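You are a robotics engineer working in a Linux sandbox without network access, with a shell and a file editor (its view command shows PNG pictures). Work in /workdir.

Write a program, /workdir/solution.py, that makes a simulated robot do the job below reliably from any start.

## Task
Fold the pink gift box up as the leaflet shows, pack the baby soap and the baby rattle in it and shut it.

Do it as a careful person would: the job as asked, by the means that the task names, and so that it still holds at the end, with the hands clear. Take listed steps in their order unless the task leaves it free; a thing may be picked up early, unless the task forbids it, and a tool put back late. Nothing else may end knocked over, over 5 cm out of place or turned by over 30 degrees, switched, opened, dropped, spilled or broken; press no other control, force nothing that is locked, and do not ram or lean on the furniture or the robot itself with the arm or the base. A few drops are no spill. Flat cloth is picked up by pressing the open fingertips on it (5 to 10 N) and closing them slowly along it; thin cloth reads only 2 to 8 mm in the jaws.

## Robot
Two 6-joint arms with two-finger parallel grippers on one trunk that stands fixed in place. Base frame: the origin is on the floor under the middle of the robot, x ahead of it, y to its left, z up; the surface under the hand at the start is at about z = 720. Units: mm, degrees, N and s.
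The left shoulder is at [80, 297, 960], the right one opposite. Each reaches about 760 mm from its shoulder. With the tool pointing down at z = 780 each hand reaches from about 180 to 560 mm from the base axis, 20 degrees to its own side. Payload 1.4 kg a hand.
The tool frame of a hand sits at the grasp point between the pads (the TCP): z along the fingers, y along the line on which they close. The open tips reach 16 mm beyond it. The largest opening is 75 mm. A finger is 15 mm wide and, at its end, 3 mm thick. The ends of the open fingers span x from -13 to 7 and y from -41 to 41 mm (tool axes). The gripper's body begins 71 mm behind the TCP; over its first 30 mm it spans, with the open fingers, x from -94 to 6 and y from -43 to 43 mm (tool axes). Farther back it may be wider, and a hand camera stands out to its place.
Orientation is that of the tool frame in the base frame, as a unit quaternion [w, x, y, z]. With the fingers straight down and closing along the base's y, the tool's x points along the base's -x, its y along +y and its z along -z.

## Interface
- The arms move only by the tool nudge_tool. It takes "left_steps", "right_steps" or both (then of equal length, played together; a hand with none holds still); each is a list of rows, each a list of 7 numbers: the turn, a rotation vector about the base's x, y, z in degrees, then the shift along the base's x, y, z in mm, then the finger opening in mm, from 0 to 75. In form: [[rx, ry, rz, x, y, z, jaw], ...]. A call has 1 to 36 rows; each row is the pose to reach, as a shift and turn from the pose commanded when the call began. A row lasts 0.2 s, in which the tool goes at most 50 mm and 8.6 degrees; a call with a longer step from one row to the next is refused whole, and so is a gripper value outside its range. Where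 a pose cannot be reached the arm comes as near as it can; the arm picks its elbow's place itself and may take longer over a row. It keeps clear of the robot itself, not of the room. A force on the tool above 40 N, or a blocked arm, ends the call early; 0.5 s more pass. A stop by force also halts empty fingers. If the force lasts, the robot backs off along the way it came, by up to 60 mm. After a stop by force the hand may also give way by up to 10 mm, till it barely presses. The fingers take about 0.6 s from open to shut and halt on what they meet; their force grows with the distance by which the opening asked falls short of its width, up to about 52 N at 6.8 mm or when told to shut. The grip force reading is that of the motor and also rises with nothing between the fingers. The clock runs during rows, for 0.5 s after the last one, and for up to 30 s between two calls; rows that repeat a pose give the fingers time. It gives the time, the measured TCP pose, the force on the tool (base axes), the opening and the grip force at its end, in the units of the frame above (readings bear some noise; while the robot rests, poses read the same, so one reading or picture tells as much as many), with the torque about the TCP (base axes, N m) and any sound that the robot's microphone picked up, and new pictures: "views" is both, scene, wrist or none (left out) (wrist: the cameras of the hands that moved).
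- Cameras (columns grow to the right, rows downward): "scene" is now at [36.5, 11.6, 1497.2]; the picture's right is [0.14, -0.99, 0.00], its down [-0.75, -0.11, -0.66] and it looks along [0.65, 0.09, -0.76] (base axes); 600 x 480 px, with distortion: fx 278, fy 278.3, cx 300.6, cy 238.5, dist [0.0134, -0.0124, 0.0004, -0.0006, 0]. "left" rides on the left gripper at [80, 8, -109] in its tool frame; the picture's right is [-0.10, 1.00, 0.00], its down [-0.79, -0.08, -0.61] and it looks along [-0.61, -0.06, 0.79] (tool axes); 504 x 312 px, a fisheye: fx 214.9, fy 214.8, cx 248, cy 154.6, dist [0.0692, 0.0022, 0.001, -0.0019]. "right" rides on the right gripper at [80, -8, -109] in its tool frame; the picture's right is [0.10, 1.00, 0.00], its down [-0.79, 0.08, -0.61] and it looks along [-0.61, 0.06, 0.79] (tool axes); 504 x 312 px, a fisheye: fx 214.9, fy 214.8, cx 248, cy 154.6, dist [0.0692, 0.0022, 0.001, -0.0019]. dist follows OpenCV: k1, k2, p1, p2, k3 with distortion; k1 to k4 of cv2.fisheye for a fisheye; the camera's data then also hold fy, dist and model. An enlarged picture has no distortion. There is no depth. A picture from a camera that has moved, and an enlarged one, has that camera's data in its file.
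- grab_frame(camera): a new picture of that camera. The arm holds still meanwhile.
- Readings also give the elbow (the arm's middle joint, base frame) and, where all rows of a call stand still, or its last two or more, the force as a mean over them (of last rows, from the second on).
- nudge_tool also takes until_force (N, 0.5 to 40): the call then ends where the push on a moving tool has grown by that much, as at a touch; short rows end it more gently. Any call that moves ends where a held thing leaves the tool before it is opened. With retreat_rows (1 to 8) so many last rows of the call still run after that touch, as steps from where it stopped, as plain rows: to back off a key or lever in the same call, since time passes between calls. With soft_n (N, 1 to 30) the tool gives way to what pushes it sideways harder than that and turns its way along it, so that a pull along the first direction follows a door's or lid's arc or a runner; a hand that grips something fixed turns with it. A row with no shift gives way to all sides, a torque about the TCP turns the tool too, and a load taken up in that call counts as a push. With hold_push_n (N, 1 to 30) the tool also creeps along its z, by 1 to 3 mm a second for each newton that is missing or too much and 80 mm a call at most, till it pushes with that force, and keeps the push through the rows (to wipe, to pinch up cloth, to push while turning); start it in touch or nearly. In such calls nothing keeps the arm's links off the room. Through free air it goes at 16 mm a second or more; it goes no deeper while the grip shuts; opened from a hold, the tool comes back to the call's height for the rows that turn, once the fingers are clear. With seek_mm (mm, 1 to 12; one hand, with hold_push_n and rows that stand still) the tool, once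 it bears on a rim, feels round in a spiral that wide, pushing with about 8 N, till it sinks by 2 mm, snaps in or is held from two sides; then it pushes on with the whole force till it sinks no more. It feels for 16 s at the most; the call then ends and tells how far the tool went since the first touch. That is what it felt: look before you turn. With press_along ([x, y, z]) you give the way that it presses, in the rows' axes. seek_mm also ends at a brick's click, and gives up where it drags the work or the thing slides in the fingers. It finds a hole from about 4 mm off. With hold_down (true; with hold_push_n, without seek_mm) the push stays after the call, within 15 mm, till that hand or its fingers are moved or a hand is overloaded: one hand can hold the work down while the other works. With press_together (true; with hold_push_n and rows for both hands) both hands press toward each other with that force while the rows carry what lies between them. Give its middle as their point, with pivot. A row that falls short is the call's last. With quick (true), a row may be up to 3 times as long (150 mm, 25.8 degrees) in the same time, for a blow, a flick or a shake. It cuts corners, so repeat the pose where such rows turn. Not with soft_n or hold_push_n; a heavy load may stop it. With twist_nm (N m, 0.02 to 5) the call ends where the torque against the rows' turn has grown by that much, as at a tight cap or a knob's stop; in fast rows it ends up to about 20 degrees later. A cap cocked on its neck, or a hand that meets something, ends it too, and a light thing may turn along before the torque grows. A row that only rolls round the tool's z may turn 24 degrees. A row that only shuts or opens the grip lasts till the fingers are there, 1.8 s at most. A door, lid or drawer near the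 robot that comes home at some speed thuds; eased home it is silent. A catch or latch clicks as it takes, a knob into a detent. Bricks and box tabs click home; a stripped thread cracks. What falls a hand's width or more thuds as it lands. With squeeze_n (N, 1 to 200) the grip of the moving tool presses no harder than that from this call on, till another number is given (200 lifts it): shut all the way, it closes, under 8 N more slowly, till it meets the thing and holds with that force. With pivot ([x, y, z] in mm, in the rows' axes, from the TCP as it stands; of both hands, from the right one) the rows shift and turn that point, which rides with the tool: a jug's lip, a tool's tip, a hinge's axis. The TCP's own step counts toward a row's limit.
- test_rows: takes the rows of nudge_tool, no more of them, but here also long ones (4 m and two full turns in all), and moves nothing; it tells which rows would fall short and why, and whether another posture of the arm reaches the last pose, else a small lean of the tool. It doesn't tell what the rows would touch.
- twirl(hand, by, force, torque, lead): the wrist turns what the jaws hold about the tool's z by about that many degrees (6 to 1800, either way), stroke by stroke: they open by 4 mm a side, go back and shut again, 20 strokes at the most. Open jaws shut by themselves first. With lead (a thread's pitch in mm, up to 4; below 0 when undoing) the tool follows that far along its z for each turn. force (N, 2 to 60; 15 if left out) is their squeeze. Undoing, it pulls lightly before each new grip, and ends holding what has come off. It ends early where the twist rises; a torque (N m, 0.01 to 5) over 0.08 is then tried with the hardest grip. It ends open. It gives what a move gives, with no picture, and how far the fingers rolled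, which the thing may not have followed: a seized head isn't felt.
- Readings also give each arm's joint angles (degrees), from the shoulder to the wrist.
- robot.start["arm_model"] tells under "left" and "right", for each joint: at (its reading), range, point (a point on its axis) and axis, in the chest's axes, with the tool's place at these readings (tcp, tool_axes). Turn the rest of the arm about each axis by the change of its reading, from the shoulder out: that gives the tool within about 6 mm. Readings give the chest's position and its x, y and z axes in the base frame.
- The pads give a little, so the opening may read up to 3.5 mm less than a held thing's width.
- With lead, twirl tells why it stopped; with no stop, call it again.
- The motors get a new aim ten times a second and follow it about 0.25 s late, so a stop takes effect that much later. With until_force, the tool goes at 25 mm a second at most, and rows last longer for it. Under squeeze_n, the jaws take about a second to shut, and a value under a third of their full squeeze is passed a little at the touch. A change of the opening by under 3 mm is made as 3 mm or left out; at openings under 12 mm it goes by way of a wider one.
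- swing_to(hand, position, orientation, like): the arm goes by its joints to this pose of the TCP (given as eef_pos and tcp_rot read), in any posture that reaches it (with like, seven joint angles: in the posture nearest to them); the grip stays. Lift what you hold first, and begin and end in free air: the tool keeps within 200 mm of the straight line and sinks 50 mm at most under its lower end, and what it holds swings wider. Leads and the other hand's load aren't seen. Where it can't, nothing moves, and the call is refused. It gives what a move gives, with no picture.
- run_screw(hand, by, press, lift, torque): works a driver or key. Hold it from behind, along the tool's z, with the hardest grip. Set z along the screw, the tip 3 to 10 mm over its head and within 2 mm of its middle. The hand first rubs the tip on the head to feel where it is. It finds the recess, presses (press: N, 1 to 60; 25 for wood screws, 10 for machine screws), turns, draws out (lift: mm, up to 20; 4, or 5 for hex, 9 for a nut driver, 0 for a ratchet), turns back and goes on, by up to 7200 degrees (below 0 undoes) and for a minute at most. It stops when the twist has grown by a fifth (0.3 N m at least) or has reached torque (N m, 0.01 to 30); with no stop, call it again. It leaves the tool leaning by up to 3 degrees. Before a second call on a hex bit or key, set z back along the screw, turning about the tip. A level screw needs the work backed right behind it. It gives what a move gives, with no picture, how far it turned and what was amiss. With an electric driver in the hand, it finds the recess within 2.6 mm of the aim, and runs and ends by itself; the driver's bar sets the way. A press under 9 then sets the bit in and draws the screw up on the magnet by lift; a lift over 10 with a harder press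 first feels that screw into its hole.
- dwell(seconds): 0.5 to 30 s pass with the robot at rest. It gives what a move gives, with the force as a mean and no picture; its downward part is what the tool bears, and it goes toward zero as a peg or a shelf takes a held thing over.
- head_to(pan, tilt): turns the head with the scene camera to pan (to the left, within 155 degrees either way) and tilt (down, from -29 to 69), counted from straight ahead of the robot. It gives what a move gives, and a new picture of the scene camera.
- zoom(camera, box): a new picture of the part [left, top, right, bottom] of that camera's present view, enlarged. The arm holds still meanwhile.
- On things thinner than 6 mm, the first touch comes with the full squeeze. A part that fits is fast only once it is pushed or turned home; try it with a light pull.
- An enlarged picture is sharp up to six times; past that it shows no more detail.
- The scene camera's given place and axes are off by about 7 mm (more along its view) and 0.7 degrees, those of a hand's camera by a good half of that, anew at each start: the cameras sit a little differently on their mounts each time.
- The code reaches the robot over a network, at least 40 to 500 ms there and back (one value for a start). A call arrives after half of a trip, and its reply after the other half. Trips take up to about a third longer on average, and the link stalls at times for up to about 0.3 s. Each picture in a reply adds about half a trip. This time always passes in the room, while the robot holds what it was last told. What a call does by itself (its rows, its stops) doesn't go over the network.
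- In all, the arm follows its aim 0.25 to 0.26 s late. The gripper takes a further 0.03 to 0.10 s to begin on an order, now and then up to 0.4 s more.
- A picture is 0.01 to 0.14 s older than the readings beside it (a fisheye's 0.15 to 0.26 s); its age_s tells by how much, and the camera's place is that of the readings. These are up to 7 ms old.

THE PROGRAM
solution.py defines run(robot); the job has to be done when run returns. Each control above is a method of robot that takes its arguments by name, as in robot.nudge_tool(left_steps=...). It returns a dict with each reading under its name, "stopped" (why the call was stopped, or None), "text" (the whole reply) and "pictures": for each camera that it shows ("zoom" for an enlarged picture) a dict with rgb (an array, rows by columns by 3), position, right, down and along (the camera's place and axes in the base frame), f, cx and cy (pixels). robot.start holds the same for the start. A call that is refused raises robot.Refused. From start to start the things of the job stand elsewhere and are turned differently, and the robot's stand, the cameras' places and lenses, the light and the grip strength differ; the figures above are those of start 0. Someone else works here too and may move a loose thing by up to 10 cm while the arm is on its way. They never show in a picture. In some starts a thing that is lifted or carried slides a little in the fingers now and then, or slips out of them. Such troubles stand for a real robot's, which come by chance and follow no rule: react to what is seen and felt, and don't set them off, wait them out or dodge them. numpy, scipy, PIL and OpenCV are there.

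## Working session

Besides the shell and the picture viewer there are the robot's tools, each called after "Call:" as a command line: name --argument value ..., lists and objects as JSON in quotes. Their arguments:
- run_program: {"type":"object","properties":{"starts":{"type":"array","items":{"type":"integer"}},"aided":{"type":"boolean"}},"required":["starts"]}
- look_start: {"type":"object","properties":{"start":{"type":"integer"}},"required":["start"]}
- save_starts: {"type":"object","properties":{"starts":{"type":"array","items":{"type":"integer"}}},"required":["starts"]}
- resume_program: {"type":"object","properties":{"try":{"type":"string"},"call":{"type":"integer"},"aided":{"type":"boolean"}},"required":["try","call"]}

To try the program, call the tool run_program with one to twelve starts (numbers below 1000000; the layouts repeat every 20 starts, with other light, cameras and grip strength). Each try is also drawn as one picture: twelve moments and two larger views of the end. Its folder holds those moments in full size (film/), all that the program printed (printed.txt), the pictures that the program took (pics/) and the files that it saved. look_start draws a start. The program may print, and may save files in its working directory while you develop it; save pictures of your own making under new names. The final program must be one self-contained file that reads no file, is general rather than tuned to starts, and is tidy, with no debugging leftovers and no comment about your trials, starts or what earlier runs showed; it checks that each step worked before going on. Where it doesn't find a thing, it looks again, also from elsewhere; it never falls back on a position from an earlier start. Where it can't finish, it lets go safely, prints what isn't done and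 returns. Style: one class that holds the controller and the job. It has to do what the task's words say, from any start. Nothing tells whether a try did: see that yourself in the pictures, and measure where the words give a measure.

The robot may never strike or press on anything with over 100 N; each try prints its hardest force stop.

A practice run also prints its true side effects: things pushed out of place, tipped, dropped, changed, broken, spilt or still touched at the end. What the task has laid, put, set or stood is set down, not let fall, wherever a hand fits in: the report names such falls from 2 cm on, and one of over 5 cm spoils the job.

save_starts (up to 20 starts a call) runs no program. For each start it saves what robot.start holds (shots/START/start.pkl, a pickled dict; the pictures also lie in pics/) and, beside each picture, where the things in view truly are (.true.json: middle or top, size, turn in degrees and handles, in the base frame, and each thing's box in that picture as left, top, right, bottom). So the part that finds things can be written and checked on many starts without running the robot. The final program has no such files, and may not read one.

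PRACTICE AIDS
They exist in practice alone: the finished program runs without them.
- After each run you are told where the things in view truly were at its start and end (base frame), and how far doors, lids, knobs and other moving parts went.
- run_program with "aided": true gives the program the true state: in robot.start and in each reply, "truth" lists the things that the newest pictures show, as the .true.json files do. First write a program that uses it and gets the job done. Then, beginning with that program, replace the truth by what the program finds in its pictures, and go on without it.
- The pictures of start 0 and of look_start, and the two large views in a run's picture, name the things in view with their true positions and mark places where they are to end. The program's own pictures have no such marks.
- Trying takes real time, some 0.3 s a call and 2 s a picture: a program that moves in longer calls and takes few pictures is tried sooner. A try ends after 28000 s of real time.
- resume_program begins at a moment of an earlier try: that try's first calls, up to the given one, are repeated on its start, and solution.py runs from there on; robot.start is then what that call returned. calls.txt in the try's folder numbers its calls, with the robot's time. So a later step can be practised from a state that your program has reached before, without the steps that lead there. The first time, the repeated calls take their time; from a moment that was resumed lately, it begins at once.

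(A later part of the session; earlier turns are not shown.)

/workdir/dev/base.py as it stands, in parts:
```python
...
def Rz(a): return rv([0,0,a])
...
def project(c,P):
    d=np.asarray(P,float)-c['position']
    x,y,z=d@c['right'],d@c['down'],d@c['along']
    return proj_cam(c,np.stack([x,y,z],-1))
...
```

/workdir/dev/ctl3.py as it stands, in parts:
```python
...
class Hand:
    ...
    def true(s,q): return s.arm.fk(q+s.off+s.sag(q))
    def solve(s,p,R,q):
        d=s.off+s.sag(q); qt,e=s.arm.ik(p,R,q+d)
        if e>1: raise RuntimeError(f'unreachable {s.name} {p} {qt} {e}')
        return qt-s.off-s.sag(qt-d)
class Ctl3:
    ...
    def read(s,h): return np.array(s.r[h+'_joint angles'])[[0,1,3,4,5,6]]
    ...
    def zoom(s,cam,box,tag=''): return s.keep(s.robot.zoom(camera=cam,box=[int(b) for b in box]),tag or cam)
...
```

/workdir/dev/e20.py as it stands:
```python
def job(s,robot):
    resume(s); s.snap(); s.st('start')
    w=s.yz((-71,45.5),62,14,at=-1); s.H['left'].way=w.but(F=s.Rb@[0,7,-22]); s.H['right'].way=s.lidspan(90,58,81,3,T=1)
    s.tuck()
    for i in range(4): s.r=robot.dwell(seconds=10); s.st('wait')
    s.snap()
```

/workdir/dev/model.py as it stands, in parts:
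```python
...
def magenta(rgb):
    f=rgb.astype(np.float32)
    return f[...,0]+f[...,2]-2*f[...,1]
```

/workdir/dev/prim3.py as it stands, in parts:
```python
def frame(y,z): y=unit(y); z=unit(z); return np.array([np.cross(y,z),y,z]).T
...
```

View /workdir/pics/m.png

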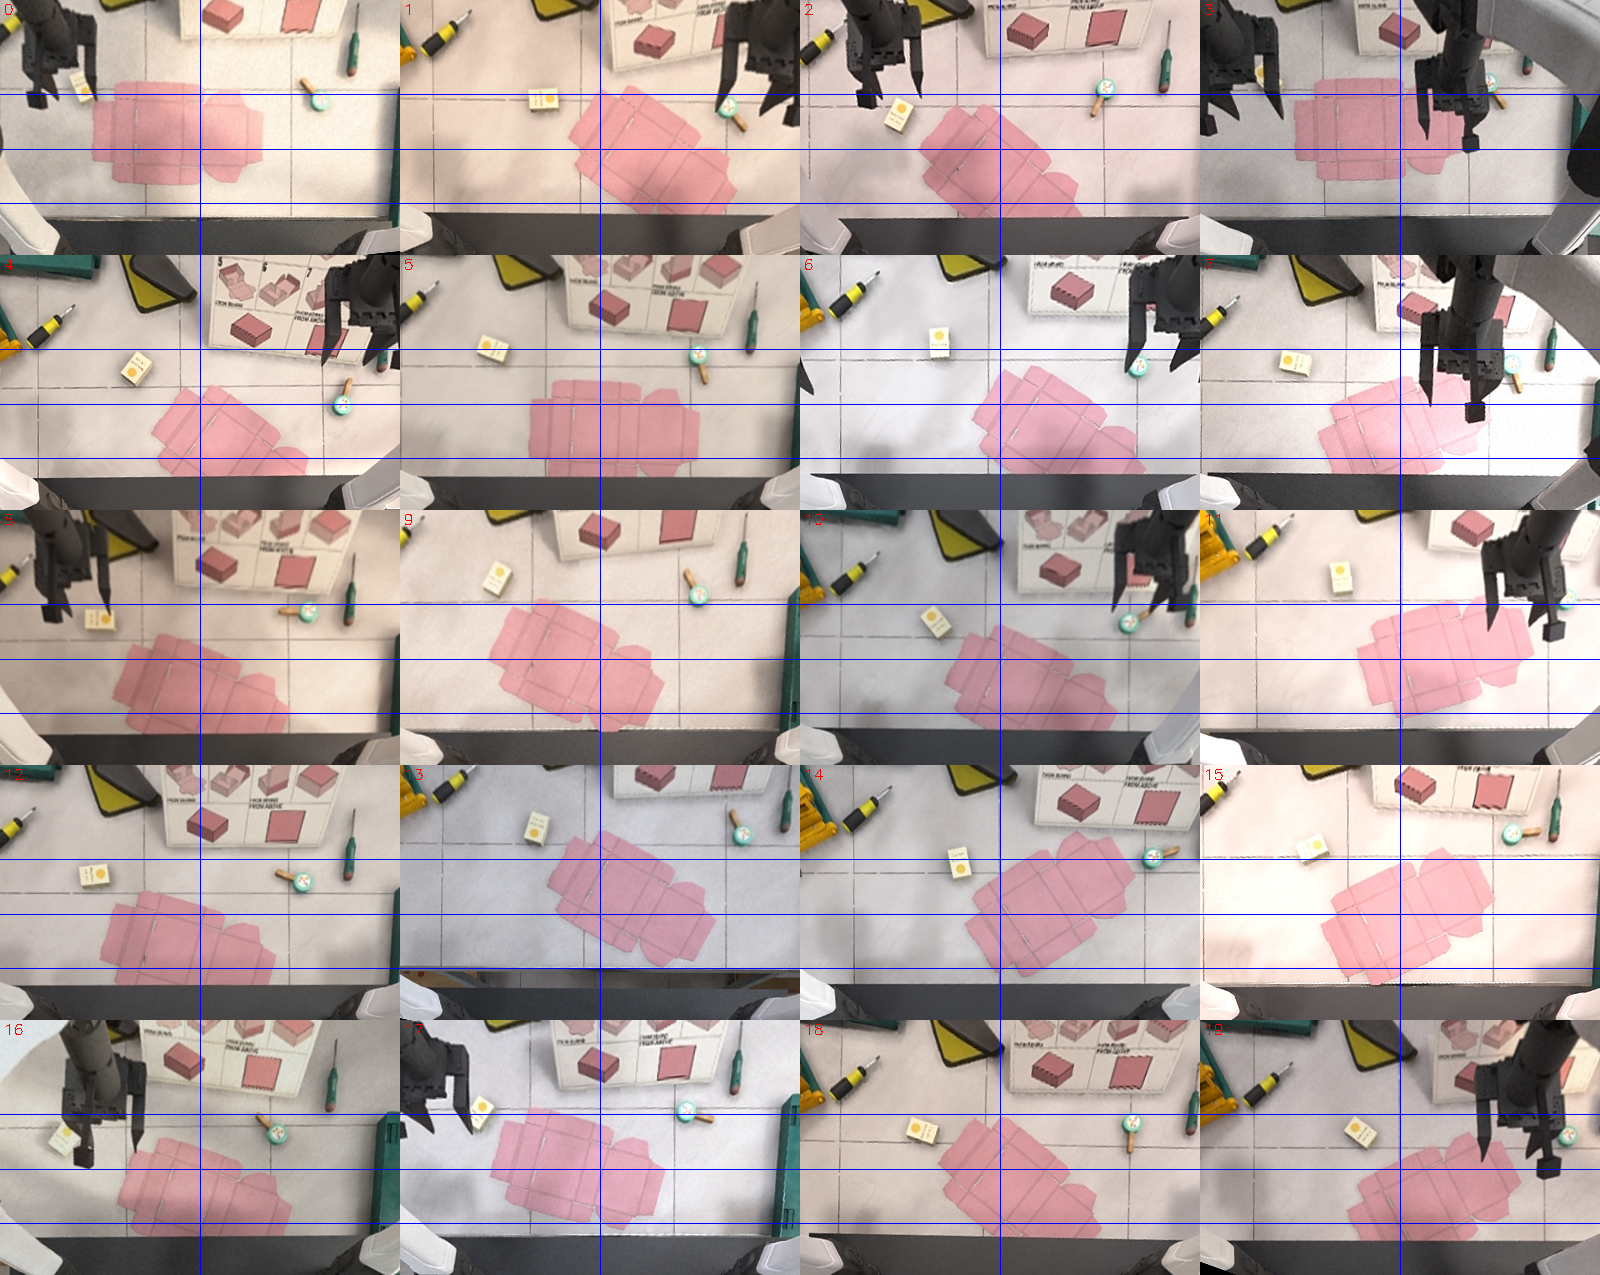

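```bash
cd /workdir; cat > dev/t12.py <<'EOF'
import pickle,json,glob,numpy as np
exec(open('dev/base.py').read()); exec(open('dev/model.py').read())
for i in range(20):
    S=pickle.load(open(f'shots/{i}/start.pkl','rb')); T=json.load(open(glob.glob(f'shots/{i}/pics/*scene*.true.json')[0])); T=T if isinstance(T,list) else T.get('things',T)
    d={t['name']:t for t in T}; b=d['pink gift box']; c=S['pictures']['scene']
    def at(P):
        uv=project(c,P).astype(np.float32)[None]; return cv2.remap(c['rgb'],uv[...,0],uv[...,1],cv2.INTER_LINEAR)[0]
    g=np.array([[x,y,0] for x in range(-80,20,10) for y in range(-150,200,10)])@Rz(b['yaw']).T+b['centre']
    t=np.array([[x,y,720] for x in range(260,520,10) for y in list(range(-430,-330,10))+list(range(330,450,10))])
    a=at(g); w=at(t); M=magenta(c['rgb'])
    print(i,'pink',np.median(a,0),np.percentile(magenta(a),[30,50,90]),'table',np.median(w,0),np.percentile(magenta(w),[20,50,90]),'V5',np.percentile(c['rgb'].max(2),[2,10]),[ (k,np.percentile(magenta(S['pictures'][k]['rgb']),[10,50,97]),np.median(S['pictures'][k]['rgb'][290:,130:170].reshape(-1,3),0)) for k in('left',)])
    if 'gift box leaflet' in d: print('   ',d['gift box leaflet'],d['baby rattle'])
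EOF
python3 dev/t12.py; python3 - <<'EOF'
import pickle
P=pickle.load(open('/workdir/runs/041_start0/pics.pkl','rb')); print({k:(v if k!='rgb' else v.shape) for k,v in P[0].items() if k not in('state','truth')})
P=pickle.load(open('/workdir/runs/031_start0/pics.pkl','rb')); print({k:(v if k!='rgb' else v.shape) for k,v in P[0].items() if k not in('state','truth')})
P=pickle.load(open('/workdir/runs/005_start0/pics.pkl','rb')); print({k:(v if k!='rgb' else v.shape) for k,v in P[7].items() if k not in('state','truth','cmd')})
L=pickle.load(open('/workdir/runs/041_start0/log.pkl','rb')); print(L[-1][1].keys()); print(L[-1][1]['text'])
L=pickle.load(open('/workdir/runs/033_start0/log.pkl','rb'))
for c,r in L:
    if 'click' in r['text']: print(r['text'],r.keys())
EOF
```

```text
0 pink [217. 157. 157.] [57. 59. 64.] table [212. 202. 191.] [-6. -2.  2.] V5 [20. 50.] [('left', array([-15.,  -2.,  62.]), array([221., 212., 195.]))]
1 pink [241. 167. 163.] [68. 69. 72.] table [233. 208. 189.] [3. 5. 8.] V5 [45. 62.] [('left', array([-8.,  1., 56.]), array([64., 83., 72.]))]
2 pink [221. 154. 160.] [71. 73. 77.] table [215.  196.  190.5] [12. 13. 16.] V5 [40. 57.] [('left', array([-2.,  6., 70.]), array([202., 193., 186.]))]
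3 pink [200.5 147.  153. ] [57. 60. 64.] table [183. 177. 173.] [1. 4. 6.] V5 [25. 42.] [('left', array([-1.,  3., 64.]), array([165. ,  97. ,  36.5]))]
4 pink [233.  165.  166.5] [66. 68. 72.] table [213.5 200.  189. ] [2. 4. 7.] V5 [40. 57.] [('left', array([-11.,  -3.,  59.]), array([46., 66., 59.]))]
    {'name': 'gift box leaflet', 'centre': [626.0, -252.0, 853.0], 'size': [420.0, 193.0, 265.0], 'yaw': -98.0, 'tilt': 0, 'foot_top_z': [720.0, 985.0], 'box': [241, 49, 402, 178]} {'name': 'baby rattle', 'centre': [413.0, -407.0, 729.0], 'size': [52.0, 106.0, 18.0], 'yaw': 72.0, 'tilt': 0, 'foot_top_z': [720.0, 738.0], 'box': [389, 175, 410, 208]}
5 pink [215. 154. 156.] [60. 61. 64.] table [216. 203. 192.] [0. 2. 4.] V5 [43. 60.] [('left', array([-2.,  3., 64.]), array([50., 70., 63.]))]
6 pink [227.  171.5 186. ] [67. 69. 73.] table [228. 224. 225.] [5. 6. 8.] V5 [46. 64.] [('left', array([-3.,  2., 57.]), array([57., 71., 67.]))]
7 pink [253.  201.5 210.5] [54. 60. 73.] table [234. 224. 219.] [0.  3.  7.9] V5 [37. 55.] [('left', array([ 2., 12., 73.]), array([58., 56., 43.]))]
8 pink [195. 134. 130.] [54. 57. 63.] table [181. 163. 148.] [0. 2. 5.] V5 [36. 49.] [('left', array([-15.,  -2.,  60.]), array([233. , 217.5, 194. ]))]
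9 pink [233. 168. 169.] [64. 65. 68.] table [234. 219. 207.] [2. 4. 7.] V5 [43. 67.] [('left', array([ 0.,  4., 62.]), array([63., 74., 58.]))]
10 pink [187. 141. 151.] [53. 55. 59.] table [184. 180. 180.] [1. 2. 5.] V5 [39. 54.] [('left', array([-1.,  5., 64.]), array([51., 68., 64.]))]
    {'name': 'gift box leaflet', 'centre': [674.0, -246.0, 853.0], 'size': [420.0, 193.0, 265.0], 'yaw': -88.0, 'tilt': 0, 'foot_top_z': [720.0, 985.0], 'box': [222, 64, 357, 184]} {'name': 'baby rattle', 'centre': [501.0, -366.0, 729.0], 'size': [52.0, 106.0, 18.0], 'yaw': 30.0, 'tilt': 0, 'foot_top_z': [720.0, 738.0], 'box': [333, 163, 355, 184]}
11 pink [255. 191. 198.] [67. 70. 75.] table [244.  224.  214.5] [ 4.  7. 10.] V5 [44. 61.] [('left', array([-3.,  2., 63.]), array([50., 71., 49.]))]
12 pink [201. 147. 152.] [57. 59. 63.] table [204. 194. 188.] [1. 3. 6.] V5 [40. 57.] [('left', array([-3.,  3., 55.]), array([48., 63., 57.]))]
13 pink [200. 153. 169.] [60.7 63.  66.1] table [191.  191.5 197. ] [5. 6. 9.] V5 [35. 54.] [('left', array([ 1., 11., 77.]), array([48., 67., 64.]))]
14 pink [209. 157. 168.] [62. 63. 66.] table [204. 197. 196.] [3. 4. 6.] V5 [44. 61.] [('left', array([-1., 13., 57.]), array([68., 64., 58.]))]
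15 pink [255.  194.5 198. ] [61. 63. 75.] table [255. 245. 235.] [-6. -1. 11.] V5 [34. 67.] [('left', array([-6.,  0., 64.]), array([90., 87., 58.]))]
16 pink [204. 152. 151.] [50. 51. 55.] table [181. 175. 167.] [-5. -2.  1.] V5 [40. 52.] [('left', array([-8.,  0., 66.]), array([255., 255., 254.]))]
17 pink [222. 168. 184.] [68. 69. 73.] table [218. 216. 221.] [5. 7. 9.] V5 [45. 64.] [('left', array([-4.,  5., 69.]), array([218., 219., 219.]))]
18 pink [215. 153. 156.] [64. 66. 69.] table [212. 197. 188.] [4. 6. 9.] V5 [39. 57.] [('left', array([-1.,  6., 61.]), array([39., 52., 46.]))]
19 pink [206. 148. 154.] [62. 64. 68.] table [187.  176.  171.5] [ 5.  7. 11.] V5 [36. 51.] [('left', array([-10.3,   6. ,  65. ]), array([53. , 65.5, 58. ]))]
{'position': array([  21.7,   -0. , 1480. ]), 'right': array([-4.e-04, -1.e+00,  0.e+00]), 'down': array([-8.832e-01,  4.000e-04, -4.691e-01]), 'along': array([ 4.691e-01, -2.000e-04, -8.832e-01]), 'f': 926.6, 'cx': 334.9, 'cy': 128.0, 'age_s': 0.015, 'rgb': (479, 600, 3), 'cam': 'zoom', 'tag': 'scene'}
{'position': array([  22.2,   -0. , 1480. ]), 'right': array([-4.e-04, -1.e+00,  0.e+00]), 'down': array([-8.833e-01,  4.000e-04, -4.689e-01]), 'along': array([ 4.689e-01, -2.000e-04, -8.833e-01]), 'f': 278.0, 'cx': 300.6, 'cy': 238.5, 'fy': 278.3, 'dist': array([ 0.0134, -0.0124,  0.0004, -0.0006,  0.    ]), 'model': 'radial', 'age_s': 0.026, 'rgb': (480, 600, 3), 'cam': 'scene', 'tag': ''}
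{'position': array([354.7, 166.3, 939.9]), 'right': array([ 0.5854,  0.8108, -0.0024]), 'down': array([ 0.6536, -0.4701,  0.5931]), 'along': array([ 0.4797, -0.3488, -0.8051]), 'f': 640.0, 'cx': 245.1, 'cy': 266.7, 'age_s': 0.251, 'rgb': (504, 504, 3), 'cam': 'zoom', 'tag': 'tips'}
dict_keys(['stopped', 'text', 'time_s', 'left_eef_pos', 'left_tcp_rot', 'left_ft_force', 'left_wrist_torque', 'left_opening', 'left_finger_force', 'left_joint angles', 'left_elbow', 'right_eef_pos', 'right_tcp_rot', 'right_ft_force', 'right_wrist_torque', 'right_opening', 'right_finger_force', 'right_joint angles', 'right_elbow', "right joints allow a turn about the tool's z of", 'chest position', 'chest axes', 'head pan, tilt', 'truth'])
time_s: 690.4
left_eef_pos: [369.8, 166.8, 823.6]
left_tcp_rot: [-0.017, 0.017, 0.856, -0.516]
left_ft_force: [0.9, -0.2, -2.8]
left_wrist_torque: [-0.06, -0.03, 0.0]
left_opening: 4.3
left_finger_force: 0.1
left_joint angles: [-1.9, 42.4, 0.0, 107.2, 39.6, 28.2, -9.7]
left_elbow: [258.0, 306.0, 1154.8]
right_eef_pos: [360.0, 29.1, 865.1]
right_tcp_rot: [-0.026, 0.037, 0.999, 0.008]
right_ft_force: [-1.9, 0.1, -2.0]
right_wrist_torque: [-0.01, -0.06, -0.02]
right_opening: 74.9
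right_finger_force: 0.1
right_joint angles: [42.5, 52.2, 0.0, 55.8, 73.4, 87.2, 46.7]
right_elbow: [228.9, -144.9, 1122.1]
right joints allow a turn about the tool's z of: [70.0, -170.0]
chest position: [0.1, 0.0, 959.9]
chest axes: [[1.0, 0.0, 0.0], [0.0, 1.0, 0.0], [0.0, 0.0, 1.0]]
head pan, tilt: [0.0, 62.0]
time_s: 395.0
left_eef_pos: [374.4, 107.5, 744.2]
left_tcp_rot: [-0.003, 0.016, 1.0, 0.002]
left_ft_force: [-1.0, 0.8, 19.0]
left_wrist_torque: [0.04, -0.08, 0.05]
left_opening: 9.4
left_finger_force: 17.3
left_joint angles: [28.4, 46.6, 0.0, 95.6, 38.2, 90.0, 26.6]
left_elbow: [246.0, 199.0, 1140.8]
right_eef_pos: [363.5, 11.4, 738.2]
right_tcp_rot: [-0.211, 0.619, 0.743, 0.14]
right_ft_force: [-2.2, -3.5, 25.6]
right_wrist_torque: [-0.02, -0.08, -0.02]
right_opening: 4.7
right_finger_force: 0.3
right_joint angles: [30.4, 49.2, 0.0, 106.2, 17.1, 61.6, 111.9]
right_elbow: [249.9, -188.9, 1133.0]
left joints allow a turn about the tool's z of: [150.0, -90.0]
chest position: [-0.6, -0.0, 959.9]
chest axes: [[1.0, 0.0, 0.0006], [0.0, 1.0, 0.0002], [-0.0006, -0.0002, 1.0]]
head pan, tilt: [0.0, 62.0]
heard: click, click dict_keys(['stopped', 'text', 'time_s', 'left_eef_pos', 'left_tcp_rot', 'left_ft_force', 'left_wrist_torque', 'left_opening', 'left_finger_force', 'left_joint angles', 'left_elbow', 'right_eef_pos', 'right_tcp_rot', 'right_ft_force', 'right_wrist_torque', 'right_opening', 'right_finger_force', 'right_joint angles', 'right_elbow', "left joints allow a turn about the tool's z of", 'chest position', 'chest axes', 'head pan, tilt', 'heard', 'truth'])
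```

```bash
mkdir -p /workdir/src; cd /workdir; cat > src/00_head.py <<'EOF'
"""Fold the pink gift box, pack the baby soap and the baby rattle in it, and shut it.

Units are mm, degrees and N. The box frame lies on the table under the middle of the box's base:
y points to the lid, x to the side called right, z up. A panel's angle is 0 flat and 90 folded up.
The arms are soft, so each pose comes with the force the hand is to exert there, and the joints are
told to lead by just what that force takes.
"""
from types import SimpleNamespace

import cv2
import numpy as np
from scipy.optimize import least_squares
from scipy.spatial.transform import Rotation

TABLE = 720.0
UP = np.array([0.0, 0.0, 1.0])
ZERO = np.zeros(3)
TIP = np.array([0.0, 0.0, 16.0])
DOWN = np.diag([-1.0, 1.0, -1.0])
OPEN = 75.0
TIP_GAP = 1.2
SPAN = OPEN + TIP_GAP

# The arms, from the shoulder to the wrist.
JOINTS = [0, 1, 3, 4, 5, 6]
STIFFNESS = np.array([76, 76, 76, 9.2, 9.2, 9.2])       # N m / rad
GEAR_GIVE = np.array([0.04, 0.04, 0.04, 0.53, 0.53, 0.53])  # degrees / N m, hidden from the readings
FRICTION = np.array([0.4, 1.45, 1.1, 1.0, 0.9, 0.55])   # degrees by which a moving joint trails
MOST_LEAD = np.array([9, 9, 9, 23.5, 23.5, 23.5])       # beyond this an arm counts as blocked
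SAG = np.array([0, 0.5 / 400, 0, 0.8 / 100, 0, 0])      # degrees / mm of the hand's lever arm
TRUNK = 185.0                                           # nothing of a hand fits nearer than this

# The blank.
CARD = 3.0
PINK = 33.0


def sind(angle):
    return np.sin(np.radians(angle))


def cosd(angle):
    return np.cos(np.radians(angle))


def norm(vector):
    return float(np.linalg.norm(vector))


def unit(vector):
    return np.asarray(vector, float) / norm(vector)


def wrap(angle, period=360):
    return (angle + period / 2) % period - period / 2


def turn(x=0.0, y=0.0, z=0.0):
    """The rotation matrix of a rotation vector."""
    return cv2.Rodrigues(np.radians([float(x), float(y), float(z)]))[0]


def turn_of(matrix):
    return np.degrees(Rotation.from_matrix(matrix).as_rotvec())


def squared_up(columns):
    left, _, right = np.linalg.svd(np.array(columns, float).T)
    return left @ right


def tool_axes(closing, pointing=-UP):
    closing, pointing = unit(closing), unit(pointing)
    return np.column_stack([np.cross(closing, pointing), closing, pointing])


def way(p, R, jaw, force=ZERO, at=TIP):
    """A pose of the tool, its opening, and the force it exerts at the tool point `at`."""
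    return SimpleNamespace(p=np.array(p, float), R=R, jaw=jaw,
                           force=np.array(force, float), at=np.array(at, float))


def vary(old, shift=ZERO, **changes):
    return way(**{**vars(old), 'p': old.p + shift, **changes})


def hull(pose):
    """Points that enclose the fingers, body, camera and wrist of a hand."""
    side = pose.jaw / 2
    half = [(6, side + 3, 16), (-6, side + 3, 16), (6, side + 7, -12), (-33, side + 5, -17),
            (6, side + 21, -45), (-55, side + 12, -40), (-95, 20, -52), (6, 45, -71), (-95, 45, -71),
            (100, 22, -104), (100, 22, -132), (-74, 30, -160)]
    return pose.p + np.array(half + [(x, -y, z) for x, y, z in half]) @ pose.R.T


def forward(hand, q):
    """The tool's pose, and a point on and the direction of each joint's axis."""
    R, shift, points, axes = np.eye(3), ZERO, [], []
    for point, axis, angle in zip(hand.points, hand.axes, q - hand.home):
        points.append(R @ point + shift)
        axes.append(R @ axis)
        R = R @ turn(*axis * angle)
        shift = points[-1] - R @ point
    return R @ hand.tcp + shift, R @ hand.tool, np.array(points), np.array(axes)


def misread(hand, q, offset=None):
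    """How far the joints truly are from the readings q."""
    p, R, points, axes = forward(hand, q)
    lever = (np.cross(p - R @ [44, 0, 90] - points, -UP) * axes).sum(1)
    return (hand.offset if offset is None else offset) + SAG * lever


def true_pose(hand, q, offset=None):
    return forward(hand, q + misread(hand, q, offset))[:2]


def inverse(hand, pose, q):
    """The readings, near q, at which the tool truly is at the pose; None if out of reach."""
    for _ in range(60):
        p, R, points, axes = forward(hand, q + misread(hand, q))
        error = np.r_[pose.p - p, 200 * np.radians(turn_of(pose.R @ R.T))]
        if norm(error) < 0.05:
            break
        J = np.r_[np.cross(axes, p - points).T, 200 * axes.T]
        step = np.degrees(np.linalg.solve(J.T @ J + 50 * np.eye(6), J.T @ error))
        q = np.clip(q + step / max(1, abs(step).max() / 25), *hand.limits)
    return q if norm(error) < 1 else None


def mirrored(half):
    return half + [(-x, y) for x, y in half[::-1]]


def blank_panels():
    """Each panel's parent, a point on and the axis of its crease, its outline and its cut edges."""
    def panel(parent, pivot, axis, outline, cut):
        return SimpleNamespace(parent=parent, pivot=np.array([*pivot, CARD / 2]),
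                               axis=np.array([*axis, 0.0]), outline=np.array(outline, float), cut=cut)

    def flipped(outline, sx, sy=1):
        return np.array(outline) * [sx, sy]

    side = [(86.5, -63.6), (139.8, -63.6), (139.8, 63.6), (86.5, 63.6)]
    ear = [(90, 63.4), (90, 122.4), (128, 122.4), (138, 103), (138, 63.4)]
    inner = [(83.3, -126.6), (80.6, -177.7), (65, -177.7), (63.5, -180.7), (31.5, -180.7), (30, -177.7)]
    wing = [(82.3, 125.7), (91.9, 127.4), (101.2, 133.3), (109.8, 143.3), (118.4, 156.5), (127.3, 174.5),
            (127.3, 217.4), (82.3, 235.2)]
    panels = {
        'base': panel(None, (0, 0), (0, 0), mirrored([(86.5, -66.7), (86.5, 66.7)]), []),
        'front': panel('base', (0, -66.7), (-1, 0),
                       mirrored([(86.6, -66.7), (88.2, -72), (88.2, -119.9)]), [1, 3]),
        'top': panel('front', (0, -119.9), (-1, 0), mirrored([(83.6, -119.9), (83.3, -126.6)]), []),
        'inner': panel('top', (0, -126.6), (-1, 0), mirrored(inner), [0, 1, 3, 5, 7, 9, 10]),
        'back': panel('base', (0, 66.7), (1, 0), mirrored([(86.4, 66.7), (86.4, 119.8)]), [0, 2]),
        'lid': panel('back', (0, 119.8), (1, 0), mirrored([(82.3, 119.8), (82.3, 242.6)]), []),
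        'flap': panel('lid', (0, 242.6), (1, 0), mirrored([(78, 242.6), (66.7, 286.2)]), [0, 1, 2]),
    }
    for hand, sx in (('right', 1), ('left', -1)):
        panels[f'{hand} side'] = panel('base', (86.5 * sx, 0), (0, -sx), flipped(side, sx), [1])
        panels[f'{hand} wing'] = panel('lid', (82 * sx, 0), (0, -sx), flipped(wing, sx), range(7))
        for end, sy in (('front', -1), ('back', 1)):
            panels[f'{hand} {end} ear'] = panel(f'{hand} side', (0, 63.4 * sy), (sy, 0),
                                                flipped(ear, sx, sy), range(4))
    return panels


def blank_edges():
    """Points along the cut edges: panel number, place, direction of the edge, outward direction."""
    found = []
    for number, panel in enumerate(PANELS.values()):
        starts, ends = panel.outline, np.roll(panel.outline, -1, 0)
        sense = np.sign(np.sum(starts[:, 0] * ends[:, 1] - starts[:, 1] * ends[:, 0]))
        for start, end in zip(starts[list(panel.cut)], ends[list(panel.cut)]):
            along, count = unit(end - start), max(1, int(norm(end - start) / 4))
            found += [[number, *(start + (end - start) * (k + 0.5) / count), *along,
                       sense * along[1], -sense * along[0]] for k in range(count)]
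    return np.array(found)


def blank_masks():
    """Each panel drawn into a picture of the flat blank, one pixel a millimetre."""
    masks = np.zeros((len(PANELS), 600, 600), np.uint8)
    for mask, panel in zip(masks, PANELS.values()):
        cv2.fillPoly(mask, [np.round(panel.outline + 300).astype(np.int32)], 1)
    return masks.astype(bool)


def lineage(name):
    return [name] + lineage(PANELS[name].parent) if name else []


PANELS = blank_panels()
EDGES = blank_edges()
MASKS = blank_masks()
MOVES = np.array([[crease in lineage(name) for crease in PANELS] for name in PANELS])


def panel_frames(place, angles):
    """For each panel R and t that take a point of the flat blank to R @ point + t in the base frame."""
    frames = {None: (turn(z=place[2]), np.array([*place[:2], TABLE]))}
    for name, panel in PANELS.items():
        R, t = frames[panel.parent]
        fold = turn(*panel.axis * angles[name])
        frames[name] = R @ fold, R @ (panel.pivot - fold @ panel.pivot) + t
    return tuple(np.array([frames[name][k] for name in PANELS]) for k in (0, 1))


def corners(frames):
    return [panel.outline @ R[:, :2].T + R[:, 2] * CARD / 2 + t
            for panel, R, t in zip(PANELS.values(), *frames)]


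def first_hit(frames, eye, points):
    """Where the rays from the eye meet the card first: 1 at the points, infinite if they miss."""
    origins = np.einsum('ni,nij->nj', eye - frames[1], frames[0])[:, None]
    rays = (points - eye) @ frames[0]
    far = (CARD * (origins[..., 2] > CARD / 2) - origins[..., 2]) / (rays[..., 2] + 1e-9)
    cell = np.clip(origins + far[..., None] * rays + 300.5, 0, 599).astype(int)
    hit = MASKS[np.arange(len(PANELS))[:, None], cell[..., 1], cell[..., 0]] & (far > 0)
    return np.where(hit, far, np.inf).min(0)


def project(camera, points):
    x, y, z = np.moveaxis((points - camera.p) @ camera.R, -1, 0)
    lens = camera.lens
    if lens.get('model') == 'fisheye':
        radius = np.hypot(x, y) + 1e-9
        angle = np.arctan2(radius, z)
        scale = angle * np.polyval([*lens['dist'][::-1], 1], angle ** 2) / radius
    else:
        k1, k2 = lens.get('dist', [0, 0])[:2]
        z = np.maximum(z, 1)
        scale = np.polyval([k2, k1, 1], np.minimum((x ** 2 + y ** 2) / z ** 2, 3)) / z
    return np.stack([lens['cx'] + lens['f'] * scale * x,
                     lens['cy'] + lens.get('fy', lens['f']) * scale * y], -1)


def sample(image, pixels, outside=0):
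    """The image's values at an array of rows of pixel places."""
    return cv2.remap(image, pixels.astype(np.float32), None, cv2.INTER_LINEAR, borderValue=outside)


def table_grid(x_range, y_range, step, height=0.0):
    x, y = np.meshgrid(np.arange(*x_range, step), np.arange(*y_range, step), indexing='ij')
    return np.stack([x, y, np.full(x.shape, TABLE + height)], -1)


def visible_edges(camera, frames):
    """The cut edges in view: their points, panel numbers, pixels and outward normals in the picture."""
    number = EDGES[:, 0].astype(int)
    R, t = frames[0][number], frames[1][number]
    upper = np.einsum('ni,ni->n', camera.p - t, R[:, :, 2]) > CARD / 2
    points = np.einsum('nij,nj->ni', R, np.c_[EDGES[:, 1:3], CARD * upper]) + t
    along, out = (np.einsum('nij,nj->ni', R[:, :, :2], EDGES[:, k:k + 2]) for k in (3, 5))
    pixels = project(camera, points)
    normals = (project(camera, points + along) - pixels)[:, ::-1] * [1, -1]
    normals /= np.linalg.norm(normals, axis=1)[:, None] + 1e-9
    normals *= np.sign(((project(camera, points + out) - pixels) * normals).sum(1))[:, None]
    seen = first_hit(frames, camera.p, points) > 1 - 4 / np.linalg.norm(points - camera.p, axis=1)
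    seen &= sample(camera.clear, pixels[None])[0] > 0.99
    return points[seen], number[seen], pixels[seen], normals[seen]


def match_edges(camera, frames, reach):
    """Look across each edge, up to `reach` pixels, for the place where the pink ends."""
    points, number, pixels, normals = visible_edges(camera, frames)
    if not len(points):
        return points, number, pixels, normals, np.zeros(0, bool)
    steps = np.arange(-reach - 1.5, reach + 1.6, 0.5)
    probes = pixels[:, None] + normals[:, None] * steps[:, None]
    pink = sample(camera.pink, probes)
    fall = (pink[:, :-4] - pink[:, 4:]) * (sample(camera.clear, probes)[:, 2:-2] > 0.99)
    steps = steps[2:-2]
    best = np.clip((fall * (1 - 0.5 * (steps / (reach + 1)) ** 2)).argmax(1), 1, len(steps) - 2)
    before, peak, after = (fall[np.arange(len(best)), best + k] for k in (-1, 0, 1))
    shift = steps[best] + np.clip((before - after) / np.minimum(before - 2 * peak + after, -1e-6), -2, 2) / 4
    return points, number, pixels + normals * shift[:, None], normals, (peak > 10) & (before * after > 0)


EOF
cat > src/10_motion.py <<'EOF'
class GiftBoxJob:
    """The controller of both arms, what it knows of the table, and the steps of the job."""

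    def __init__(self, robot):
        self.robot = robot
        self.reply = robot.start
        self.left, self.right = self.hands = self.new_hand('left', 1), self.new_hand('right', -1)
        self.head_turn, self.head_shift = np.eye(3), ZERO
        self.place = None
        self.angles = dict.fromkeys(PANELS, 0.0)
        self.heard = ''

    # Moving the arms

    def new_hand(self, name, side):
        model, chest = self.robot.start['arm_model'][name], np.array([0, 0, 960.0])
        home, limits, points, axes = (np.array(model[key], float)[JOINTS]
                                      for key in ('at', 'range', 'point', 'axis'))
        hand = SimpleNamespace(
            name=name, side=side, home=home, limits=limits.T + [[1], [-1]], points=points + chest,
            axes=axes / np.linalg.norm(axes, axis=1)[:, None], tcp=model['tcp'] + chest,
            tool=squared_up(model['tool_axes']), offset=np.zeros(6), lag=np.zeros(6),
            q=home, sent=home, aim=(home, OPEN), adrift=True, views=[], tips=None)
        p, R = forward(hand, home)[:2]
        picture = self.robot.start['pictures'][name]
        hand.mount = hand.given_mount = (
            R.T @ (picture['position'] - p),
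            R.T @ squared_up([picture[key] for key in ('right', 'down', 'along')]))
        hand.way = way(*true_pose(hand, home), OPEN)
        return hand

    def readings(self, hand):
        return np.array(self.reply[hand.name + '_joint angles'])[JOINTS]

    def opening(self, hand):
        return self.reply[hand.name + '_opening']

    def felt_pose(self, hand):
        """Where the tool has got to, allowing for what the gears give under load."""
        q = self.readings(hand)
        lead = hand.sent - q
        torque = np.radians(lead - np.clip(lead, -FRICTION / 2, FRICTION / 2)) * STIFFNESS
        return true_pose(hand, q - GEAR_GIVE * torque)

    @staticmethod
    def joints_for(hand, pose, q):
        q = inverse(hand, pose, q)
        if q is None:
            raise RuntimeError(f'the {hand.name} hand cannot reach {np.round(pose.p)}')
        return q

    def line(self, hand, poses, speed=6, turning=4):
        """Straight stretches through the poses, at so many mm and degrees a row."""
        q, start, path = hand.q, hand.way, []
        for end in poses:
            change = turn_of(end.R @ start.R.T)
            count = int(np.ceil(max(1, norm(end.p - start.p) / speed, norm(change) / turning,
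                                    norm(end.force - start.force) / 4, abs(end.jaw - start.jaw) / 20)))
            for k in np.arange(1, count + 1) / count:
                blend = {key: value + (vars(end)[key] - value) * k for key, value in vars(start).items()}
                pose = way(**{**blend, 'R': turn(*change * k) @ start.R})
                q = self.joints_for(hand, pose, q)
                path.append((q, pose))
            start = end
        return path

    @staticmethod
    def command(hand, q, pose):
        """What to tell the joints so that they get to q against their friction and exert the force."""
        p, R, points, axes = forward(hand, q)
        lead = np.degrees(np.cross(axes, p + R @ pose.at - points) @ pose.force / 1000 / STIFFNESS)
        hand.lag = np.clip(hand.lag + 12 * (q - hand.q), -FRICTION, FRICTION)
        hand.q, hand.way = q, pose
        hand.aim = q + hand.lag + lead / max(1, abs(lead / MOST_LEAD).max()), pose.jaw
        return hand.aim

    def short_rows(self, aims):
        """The aims, with more put between them wherever a row would be too long."""
        hands = [hand for hand in self.hands if hand.name in aims[0]]
        last, rows = {hand.name: hand.sent for hand in hands}, []
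        for aim in aims:
            count = 1
            for hand in hands:
                start, end = forward(hand, last[hand.name]), forward(hand, aim[hand.name][0])
                count = max(count, norm(end[0] - start[0]) / 45, norm(turn_of(end[1] @ start[1].T)) / 7.8)
            count = int(np.ceil(count))
            rows += [{name: (last[name] + (q - last[name]) * k / count, jaw)
                      for name, (q, jaw) in aim.items()} for k in range(1, count + 1)]
            last = {name: q for name, (q, _) in aim.items()}
        return rows

    def send(self, rows, options):
        steps = {}
        for hand in self.hands:
            if hand.name in rows[0]:
                p0, R0 = forward(hand, hand.sent)[:2]
                steps[hand.name + '_steps'] = listed = []
                for hand.sent, jaw in (row[hand.name] for row in rows):
                    p, R = forward(hand, hand.sent)[:2]
                    listed.append(np.r_[turn_of(R @ R0.T), p - p0, np.clip(jaw, 0, OPEN)].tolist())
        self.reply = self.robot.nudge_tool(**steps, **options)
        self.heard += str(self.reply.get('heard') or '')

    def play(self, *paths, **options):
        """Run paths, each given as (hand, path), side by side; go on after a harmless stop."""
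        aims = {hand.name: [self.command(hand, *step) for step in path] for hand, path in paths}
        todo = [{name: steps[min(k, len(steps) - 1)] for name, steps in aims.items()}
                for k in range(max(map(len, aims.values())))]
        stops = 0
        while todo:
            rows = self.short_rows(todo)
            self.send(rows[:36], options)
            todo, stopped = rows[36:], self.reply['stopped']
            if not stopped and 'out of reach' not in self.reply['text']:
                continue
            for hand in self.hands:
                hand.sent, hand.adrift = self.readings(hand), True
            stops += 1
            if stops > 3 or not stopped or not ('held thing' in stopped or 'blocked' in stopped):
                raise RuntimeError(stopped or 'a hand fell short of its way')
            row = int(stopped.split('row ')[1].split()[0])
            todo = [{**{hand.name: hand.aim for hand in self.hands}, **aim} for aim in rows[row - 1:]]

    def go(self, hand, poses, speed=6, turning=4, **options):
        self.play((hand, self.line(hand, poses, speed, turning)), **options)

    def wait(self, seconds):
        self.reply = self.robot.dwell(seconds=seconds)
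        self.heard += str(self.reply.get('heard') or '')

    def swing(self, hand, pose):
        """Go by the joints through free air; after a stop, first pin down the commanded pose anew."""
        if hand.adrift:
            p, R = forward(hand, hand.sent)[:2]
            self.reply = self.robot.swing_to(
                hand=hand.name, position=p.tolist(), like=np.insert(hand.sent, 2, 0).tolist(),
                orientation=np.roll(Rotation.from_matrix(R).as_quat(), 1).tolist())
            hand.adrift = False
        q = self.joints_for(hand, pose, hand.q)
        count = int(np.ceil(max(1, abs(q - hand.q).max() / 5)))
        self.play((hand, [(hand.q + (q - hand.q) * k / count, pose) for k in range(1, count + 1)]))

    def park(self, hand):
        self.swing(hand, way([300, 380 * hand.side, 930], DOWN, OPEN))

EOF
cat > src/20_sight.py <<'EOF'
    # Seeing the box

    def camera(self, hand=None, window=None):
        """A new picture of a hand's camera or else the scene camera, with its calibrated place."""
        name = hand.name if hand else 'scene'
        if window is None:
            picture = self.robot.grab_frame(camera=name)['pictures'][name]
        else:
            picture = self.robot.zoom(camera=name, box=[int(v) for v in window])['pictures']['zoom']
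        if hand:
            p, R = self.felt_pose(hand)
            p, R = p + R @ hand.mount[0], R @ hand.mount[1]
        else:
            p = picture['position'] + self.head_shift
            R = self.head_turn @ squared_up([picture[key] for key in ('right', 'down', 'along')])
        return self.developed(picture, p, R, hand)

    @staticmethod
    def developed(picture, p, R, hand):
        """A camera with its picture's pinkness and the part that no black gripper hides."""
        rgb = cv2.GaussianBlur(picture['rgb'].astype(np.float32), (0, 0), 0.8)
        pink, bright = rgb @ np.float32([1, -2, 1]), rgb.max(2)
        black = (bright < 0.5 * np.percentile(bright, 85)) & (pink < 20)
        black = cv2.morphologyEx(black.astype(np.uint8), cv2.MORPH_OPEN, np.ones((6, 6), np.uint8))
        clear = 1 - cv2.dilate(black, np.ones((7, 7), np.uint8), borderValue=1).astype(np.float32)
        return SimpleNamespace(p=p, R=R, lens=picture, rgb=rgb, pink=pink, clear=clear, hand=hand)

    def close_up(self, points, margin=8):
        """An enlarged scene picture that holds the points."""
        pixels = project(self.overview, np.reshape(points, (-1, 3)))
        middle, half = (pixels.max(0) + pixels.min(0)) / 2, np.ptp(pixels, axis=0) / 2 + margin
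        size = np.array(self.overview.pink.shape[::-1])
        half = size * np.clip(max(half / size), 1 / 12, 1 / 2)
        middle = np.clip(middle, half, size - half)
        return self.camera(window=np.r_[middle - half, middle + half])

    def find_box(self, camera):
        """Search the table for the box's outline; gives its x, y and turn, and how well it fits."""
        step, reach = 4.0, 320
        grid = table_grid((150 - reach, 700 + reach), (-400 - reach, 400 + reach), step, CARD)
        pixels = project(camera, grid)
        pink = sample(np.clip(camera.pink / PINK - 1, -1, 1) * camera.clear, pixels)
        pink *= (grid - camera.p) @ camera.R[:, 2] > 0
        guess = self.place if self.place is not None else [400, 0]
        best = -np.inf, None
        for yaw in range(0, 360, 3):
            shape = np.zeros((int(2 * reach / step),) * 2, np.uint8)
            for points in corners(panel_frames([*guess[:2], yaw], self.angles)):
                rays = points - camera.p
                shadow = camera.p + rays * (TABLE + CARD - camera.p[2]) / rays[:, 2:]
                cells = (shadow[:, :2] - guess[:2] + reach) / step
                cv2.fillPoly(shape, [np.round(cells[:, ::-1]).astype(np.int32)], 1)
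            template = 2 * shape.astype(np.float32) - cv2.dilate(shape, np.ones((13, 13), np.uint8))
            score = cv2.matchTemplate(pink, template, cv2.TM_CCORR) / abs(template).sum()
            cell = np.unravel_index(score.argmax(), score.shape)
            if score[cell] > best[0]:
                best = score[cell], np.r_[grid[cell][:2] + reach, yaw]
        return best[1], best[0]

    def fit(self, cameras, reaches, slack, loose=(), camera_slack=None):
        """Fit the box's place, its angles and the cameras' places to the cut edges in the pictures.

        `slack` is how far the box may be from where it is thought to be, `loose` the same for
        panels' angles, `camera_slack` for the cameras (mm, degrees). Gives the share of the
        edges in view that were found, and the information on all unknowns.
        """
        loose = dict(loose)
        spread = [slack, slack, slack / 2] + [loose.get(name, 0.01) for name in PANELS]
        for camera in cameras:
            spread += list(np.repeat(camera_slack or ((1.5, 0.4) if camera.hand else (0.01, 0.001)), 3))
        prior, moved, first = 1 / np.square(spread), np.zeros(len(spread)), 3 + len(PANELS)
        for reach in reaches:
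            frames = panel_frames(self.place, self.angles)
            blocks, misses, looked = [], [], 0
            for k, camera in enumerate(cameras):
                points, number, pixels, normals, found = match_edges(camera, frames, reach)
                points, number, pixels, normals = (v[found] for v in (points, number, pixels, normals))
                miss, *shifted = (((project(camera, points + shift) - pixels) * normals).sum(1)
                                  for shift in np.r_[[ZERO], np.eye(3) * 0.01])
                slope = (np.array(shifted) - miss).T / 0.01
                block = np.zeros((len(miss), len(spread)))
                block[:, :2] = slope[:, :2]
                block[:, 2] = np.radians(np.cross(points - frames[1][0], slope)[:, 2])
                for j, (panel, R, t) in enumerate(zip(PANELS.values(), *frames)):
                    moment = np.cross(points - R @ panel.pivot - t, slope) @ R @ panel.axis
                    block[:, 3 + j] = np.radians(moment) * MOVES[number, j]
                block[:, first + 6 * k:][:, :6] = -np.c_[slope, np.radians(np.cross(points - camera.p, slope))]
                blocks.append(block)
                misses.append(miss)
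                looked += len(found)
            J, miss, scale, step = np.vstack(blocks), np.concatenate(misses), max(0.6, reach / 4), 0 * moved
            for _ in range(5):
                weight = 0.25 / (scale ** 2 + (miss + J @ step) ** 2)
                information = J.T @ (J * weight[:, None]) + np.diag(prior)
                step = -np.linalg.solve(information, J.T @ (weight * miss) + prior * moved)
            moved += step
            self.place = self.place + step[:3]
            self.angles = {name: angle + change for (name, angle), change in zip(self.angles.items(), step[3:])}
            for camera, change in zip(cameras, step[first:].reshape(-1, 6)):
                camera.p, camera.R = camera.p + change[:3], turn(*change[3:]) @ camera.R
        return np.sum(abs(miss + J @ step) < 1) / max(looked, 20), information

    # Calibrating the cameras and the arms on the flat blank

    def calibrate_scene(self):
        for hand in self.hands:
            self.park(hand)
        self.reply = self.robot.head_to(pan=0, tilt=62)
        self.wait(0.5)
        self.overview = self.camera()
        self.place, score = self.find_box(self.overview)
        if score < 0.4:
            raise RuntimeError('the flat box is not to be seen')
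        camera = self.close_up(np.vstack(corners(panel_frames(self.place, self.angles))))
        p, R = camera.p, camera.R
        self.fit([camera], (10, 6, 4, 2, 2), 20, camera_slack=(6, 0.6))
        self.head_turn, self.head_shift = camera.R @ R.T, camera.p - p

    def survey(self, hand):
        """Note where the hand's camera truly is at these readings, by what it sees of the blank."""
        camera, place = self.camera(hand), self.place
        if not hand.views:
            seen, _ = self.find_box(camera)
            about = turn(z=place[2] - seen[2])
            camera.p, camera.R = about @ (camera.p - [*seen[:2], 0]) + [*place[:2], 0], about @ camera.R
        share, information = self.fit([camera], (20, 14, 10, 6, 4, 3, 2, 2), 0.01, camera_slack=(20, 4))
        if share > 0.5:
            spread = np.linalg.inv(information)[-6:, -6:] + np.diag([0.5] * 3 + [0.02] * 3)
            hand.views.append(SimpleNamespace(q=self.readings(hand), p=camera.p, R=camera.R,
                                              weight=np.linalg.cholesky(np.linalg.inv(spread)).T))
            self.calibrate_hands()

    def calibrate_hands(self):
        """Solve for the joints' offsets, the cameras' mounts and the scene camera's error on the table."""
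        middle = np.array([*self.place[:2], 0])

        def mount(hand, change):
            return hand.given_mount[0] + change[:3], hand.given_mount[1] @ turn(*change[3:])

        def misfit(unknowns):
            about, shift = turn(z=unknowns[26]), np.r_[unknowns[24:26], 0]
            misses = [unknowns / (([2] * 6 + [3] * 3 + [0.4] * 3) * 2 + [7, 7, 0.7])]
            for hand, own in zip(self.hands, unknowns[:24].reshape(2, 12)):
                seat, tilt = mount(hand, own[6:])
                for view in hand.views:
                    p, R = true_pose(hand, view.q, own[:6])
                    misses.append(view.weight @ np.r_[p + R @ seat - about @ (view.p - middle) - middle - shift,
                                                      turn_of(R @ tilt @ (about @ view.R).T)])
            return np.concatenate(misses)

        unknowns = least_squares(misfit, np.zeros(27), loss='soft_l1', f_scale=2, ftol=1e-4).x
        about, shift = turn(z=unknowns[26]), np.r_[unknowns[24:26], 0]
        for hand, own in zip(self.hands, unknowns[:24].reshape(2, 12)):
            hand.offset, hand.mount = own[:6], mount(hand, own[6:])
            hand.way = way(*true_pose(hand, hand.q), hand.way.jaw)
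            for view in hand.views:
                view.p, view.R = about @ (view.p - middle) + middle + shift, about @ view.R
        eye = self.overview.lens['position']
        self.head_shift = about @ (eye + self.head_shift - middle) + middle + shift - eye
        self.head_turn = about @ self.head_turn
        self.place = self.place + unknowns[24:]

    def calibrate(self):
        self.calibrate_scene()
        for hand in self.hands:
            for x, y, z, yaw, roll, pitch in SURVEY:
                R = turn(z=yaw * hand.side) @ DOWN @ turn(y=-pitch) @ turn(x=roll * hand.side)
                self.swing(hand, way([x, y * hand.side, TABLE + z], R, OPEN))
                self.wait(0.5)
                self.survey(hand)
            self.park(hand)

EOF
cat > dev/t13.py <<'EOF'
import pickle
for f in ('00_head',): exec(open(f'src/{f}.py').read())
exec(open('src/10_motion.py').read()+open('src/20_sight.py').read())
np.set_printoptions(precision=1,suppress=True,linewidth=160)
S=pickle.load(open('shots/0/start.pkl','rb'))
class R_: start=S
s=GiftBoxJob(R_)
import json,glob
BOX=[(429,115,178),(366,-107,146),(277,-57,143),(467,-39,151),(388,127,155),(388,-97,213),(302,32,202),(283,-50,206)]
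SURVEY=[(330,110,190,-20,0,0),(400,150,100,0,40,0),(360,130,110,10,58,10),(390,80,110,-55,20,10),(340,110,120,-95,-25,0),(400,90,100,-80,30,0),(440,120,90,-125,0,10),(300,40,90,-45,-15,15),(340,30,100,50,15,20),(420,60,130,15,-10,25),(350,190,90,-30,0,0)]
for hand in s.hands[:1]:
  q=hand.home
  for x,y,z,yaw,roll,pitch in SURVEY:
    R = turn(z=yaw * hand.side) @ DOWN @ turn(y=-pitch) @ turn(x=roll * hand.side)
    w=way([x,y*hand.side,TABLE+z],R,75); q1=inverse(hand,w,q)
    if q1 is None: print('unreach',x,y,z,yaw,roll,pitch); continue
    q=q1; H=hull(w)
    cam=SimpleNamespace(p=w.p+R@hand.mount[0],R=R@hand.mount[1],lens=S['pictures'][hand.name],clear=np.ones((312,504),np.float32))
    print((x,y,z,yaw,roll,pitch),q,H.min(0)-[0,0,720],H.max(0)[0].round(),[len(visible_edges(cam,panel_frames(b,s.angles))[0]) for b in BOX],R[:,2]*10)
EOF
python3 dev/t13.py
```

```text
(330, 110, 190, -20, 0, 0) [33.4 23.2 91.9 64.4 90.  13.4] [228.5  35.2 174. ] 435.0 [448, 448, 399, 448, 417, 448, 350, 379] [  0.   0. -10.]
(400, 150, 100, 0, 40, 0) [  6.4  36.1 103.9  34.   50.3   8.3] [300.  108.7  61.7] 495.0 [386, 287, 206, 430, 280, 349, 248, 237] [ 0.  -6.4 -7.7]
(360, 130, 110, 10, 58, 10) [  5.   24.2 136.3 -11.9  37.3  24.8] [230.4  93.7  66.8] 441.0 [357, 260, 145, 368, 244, 327, 233, 221] [ 2.4 -8.2 -5.2]
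(390, 80, 110, -55, 20, 10) [ 27.5  42.4  81.3  56.7  67.7 -29.5] [335.2   4.7  80.5] 493.0 [309, 448, 410, 448, 297, 448, 305, 394] [-1.9 -3.3 -9.3]
(340, 110, 120, -95, -25, 0) [ 47.9  13.8 127.6  19.  106.7 -49.9] [239.1  14.4  88.4] 384.0 [312, 448, 448, 448, 316, 448, 442, 448] [ 4.2 -0.4 -9.1]
unreach 400 90 100 -80 30 0
(440, 120, 90, -125, 0, 10) [ 27.3  39.9  88.2  52.8  80.1 -97.8] [356.5  27.7  73.2] 528.0 [343, 448, 448, 448, 354, 448, 448, 448] [-1.  -1.4 -9.8]
(300, 40, 90, -45, -15, 15) [ 54.2  26.2 112.8  27.8 107.2   9.3] [170.2 -58.2  63.4] 368.0 [355, 448, 342, 448, 330, 448, 333, 389] [ 3.6  0.1 -9.3]
(340, 30, 100, 50, 15, 20) [ 46.7  22.7 115.7  27.3 111.   91.5] [210.4 -68.6  73.6] 399.0 [391, 189, 173, 299, 355, 229, 271, 218] [ 4.1  0.9 -9.1]
(420, 60, 130, 15, -10, 25) [ 39.1  38.8  81.5  52.5 116.   54.8] [278.2 -20.3 106.8] 492.0 [278, 126, 100, 247, 263, 183, 150, 113] [ 3.6  2.8 -8.9]
(350, 190, 90, -30, 0, 0) [ 21.9  27.9 109.7  41.9  90.   -8.1] [252.4 103.5  74. ] 455.0 [448, 440, 355, 448, 448, 448, 417, 448] [  0.   0. -10.]
```

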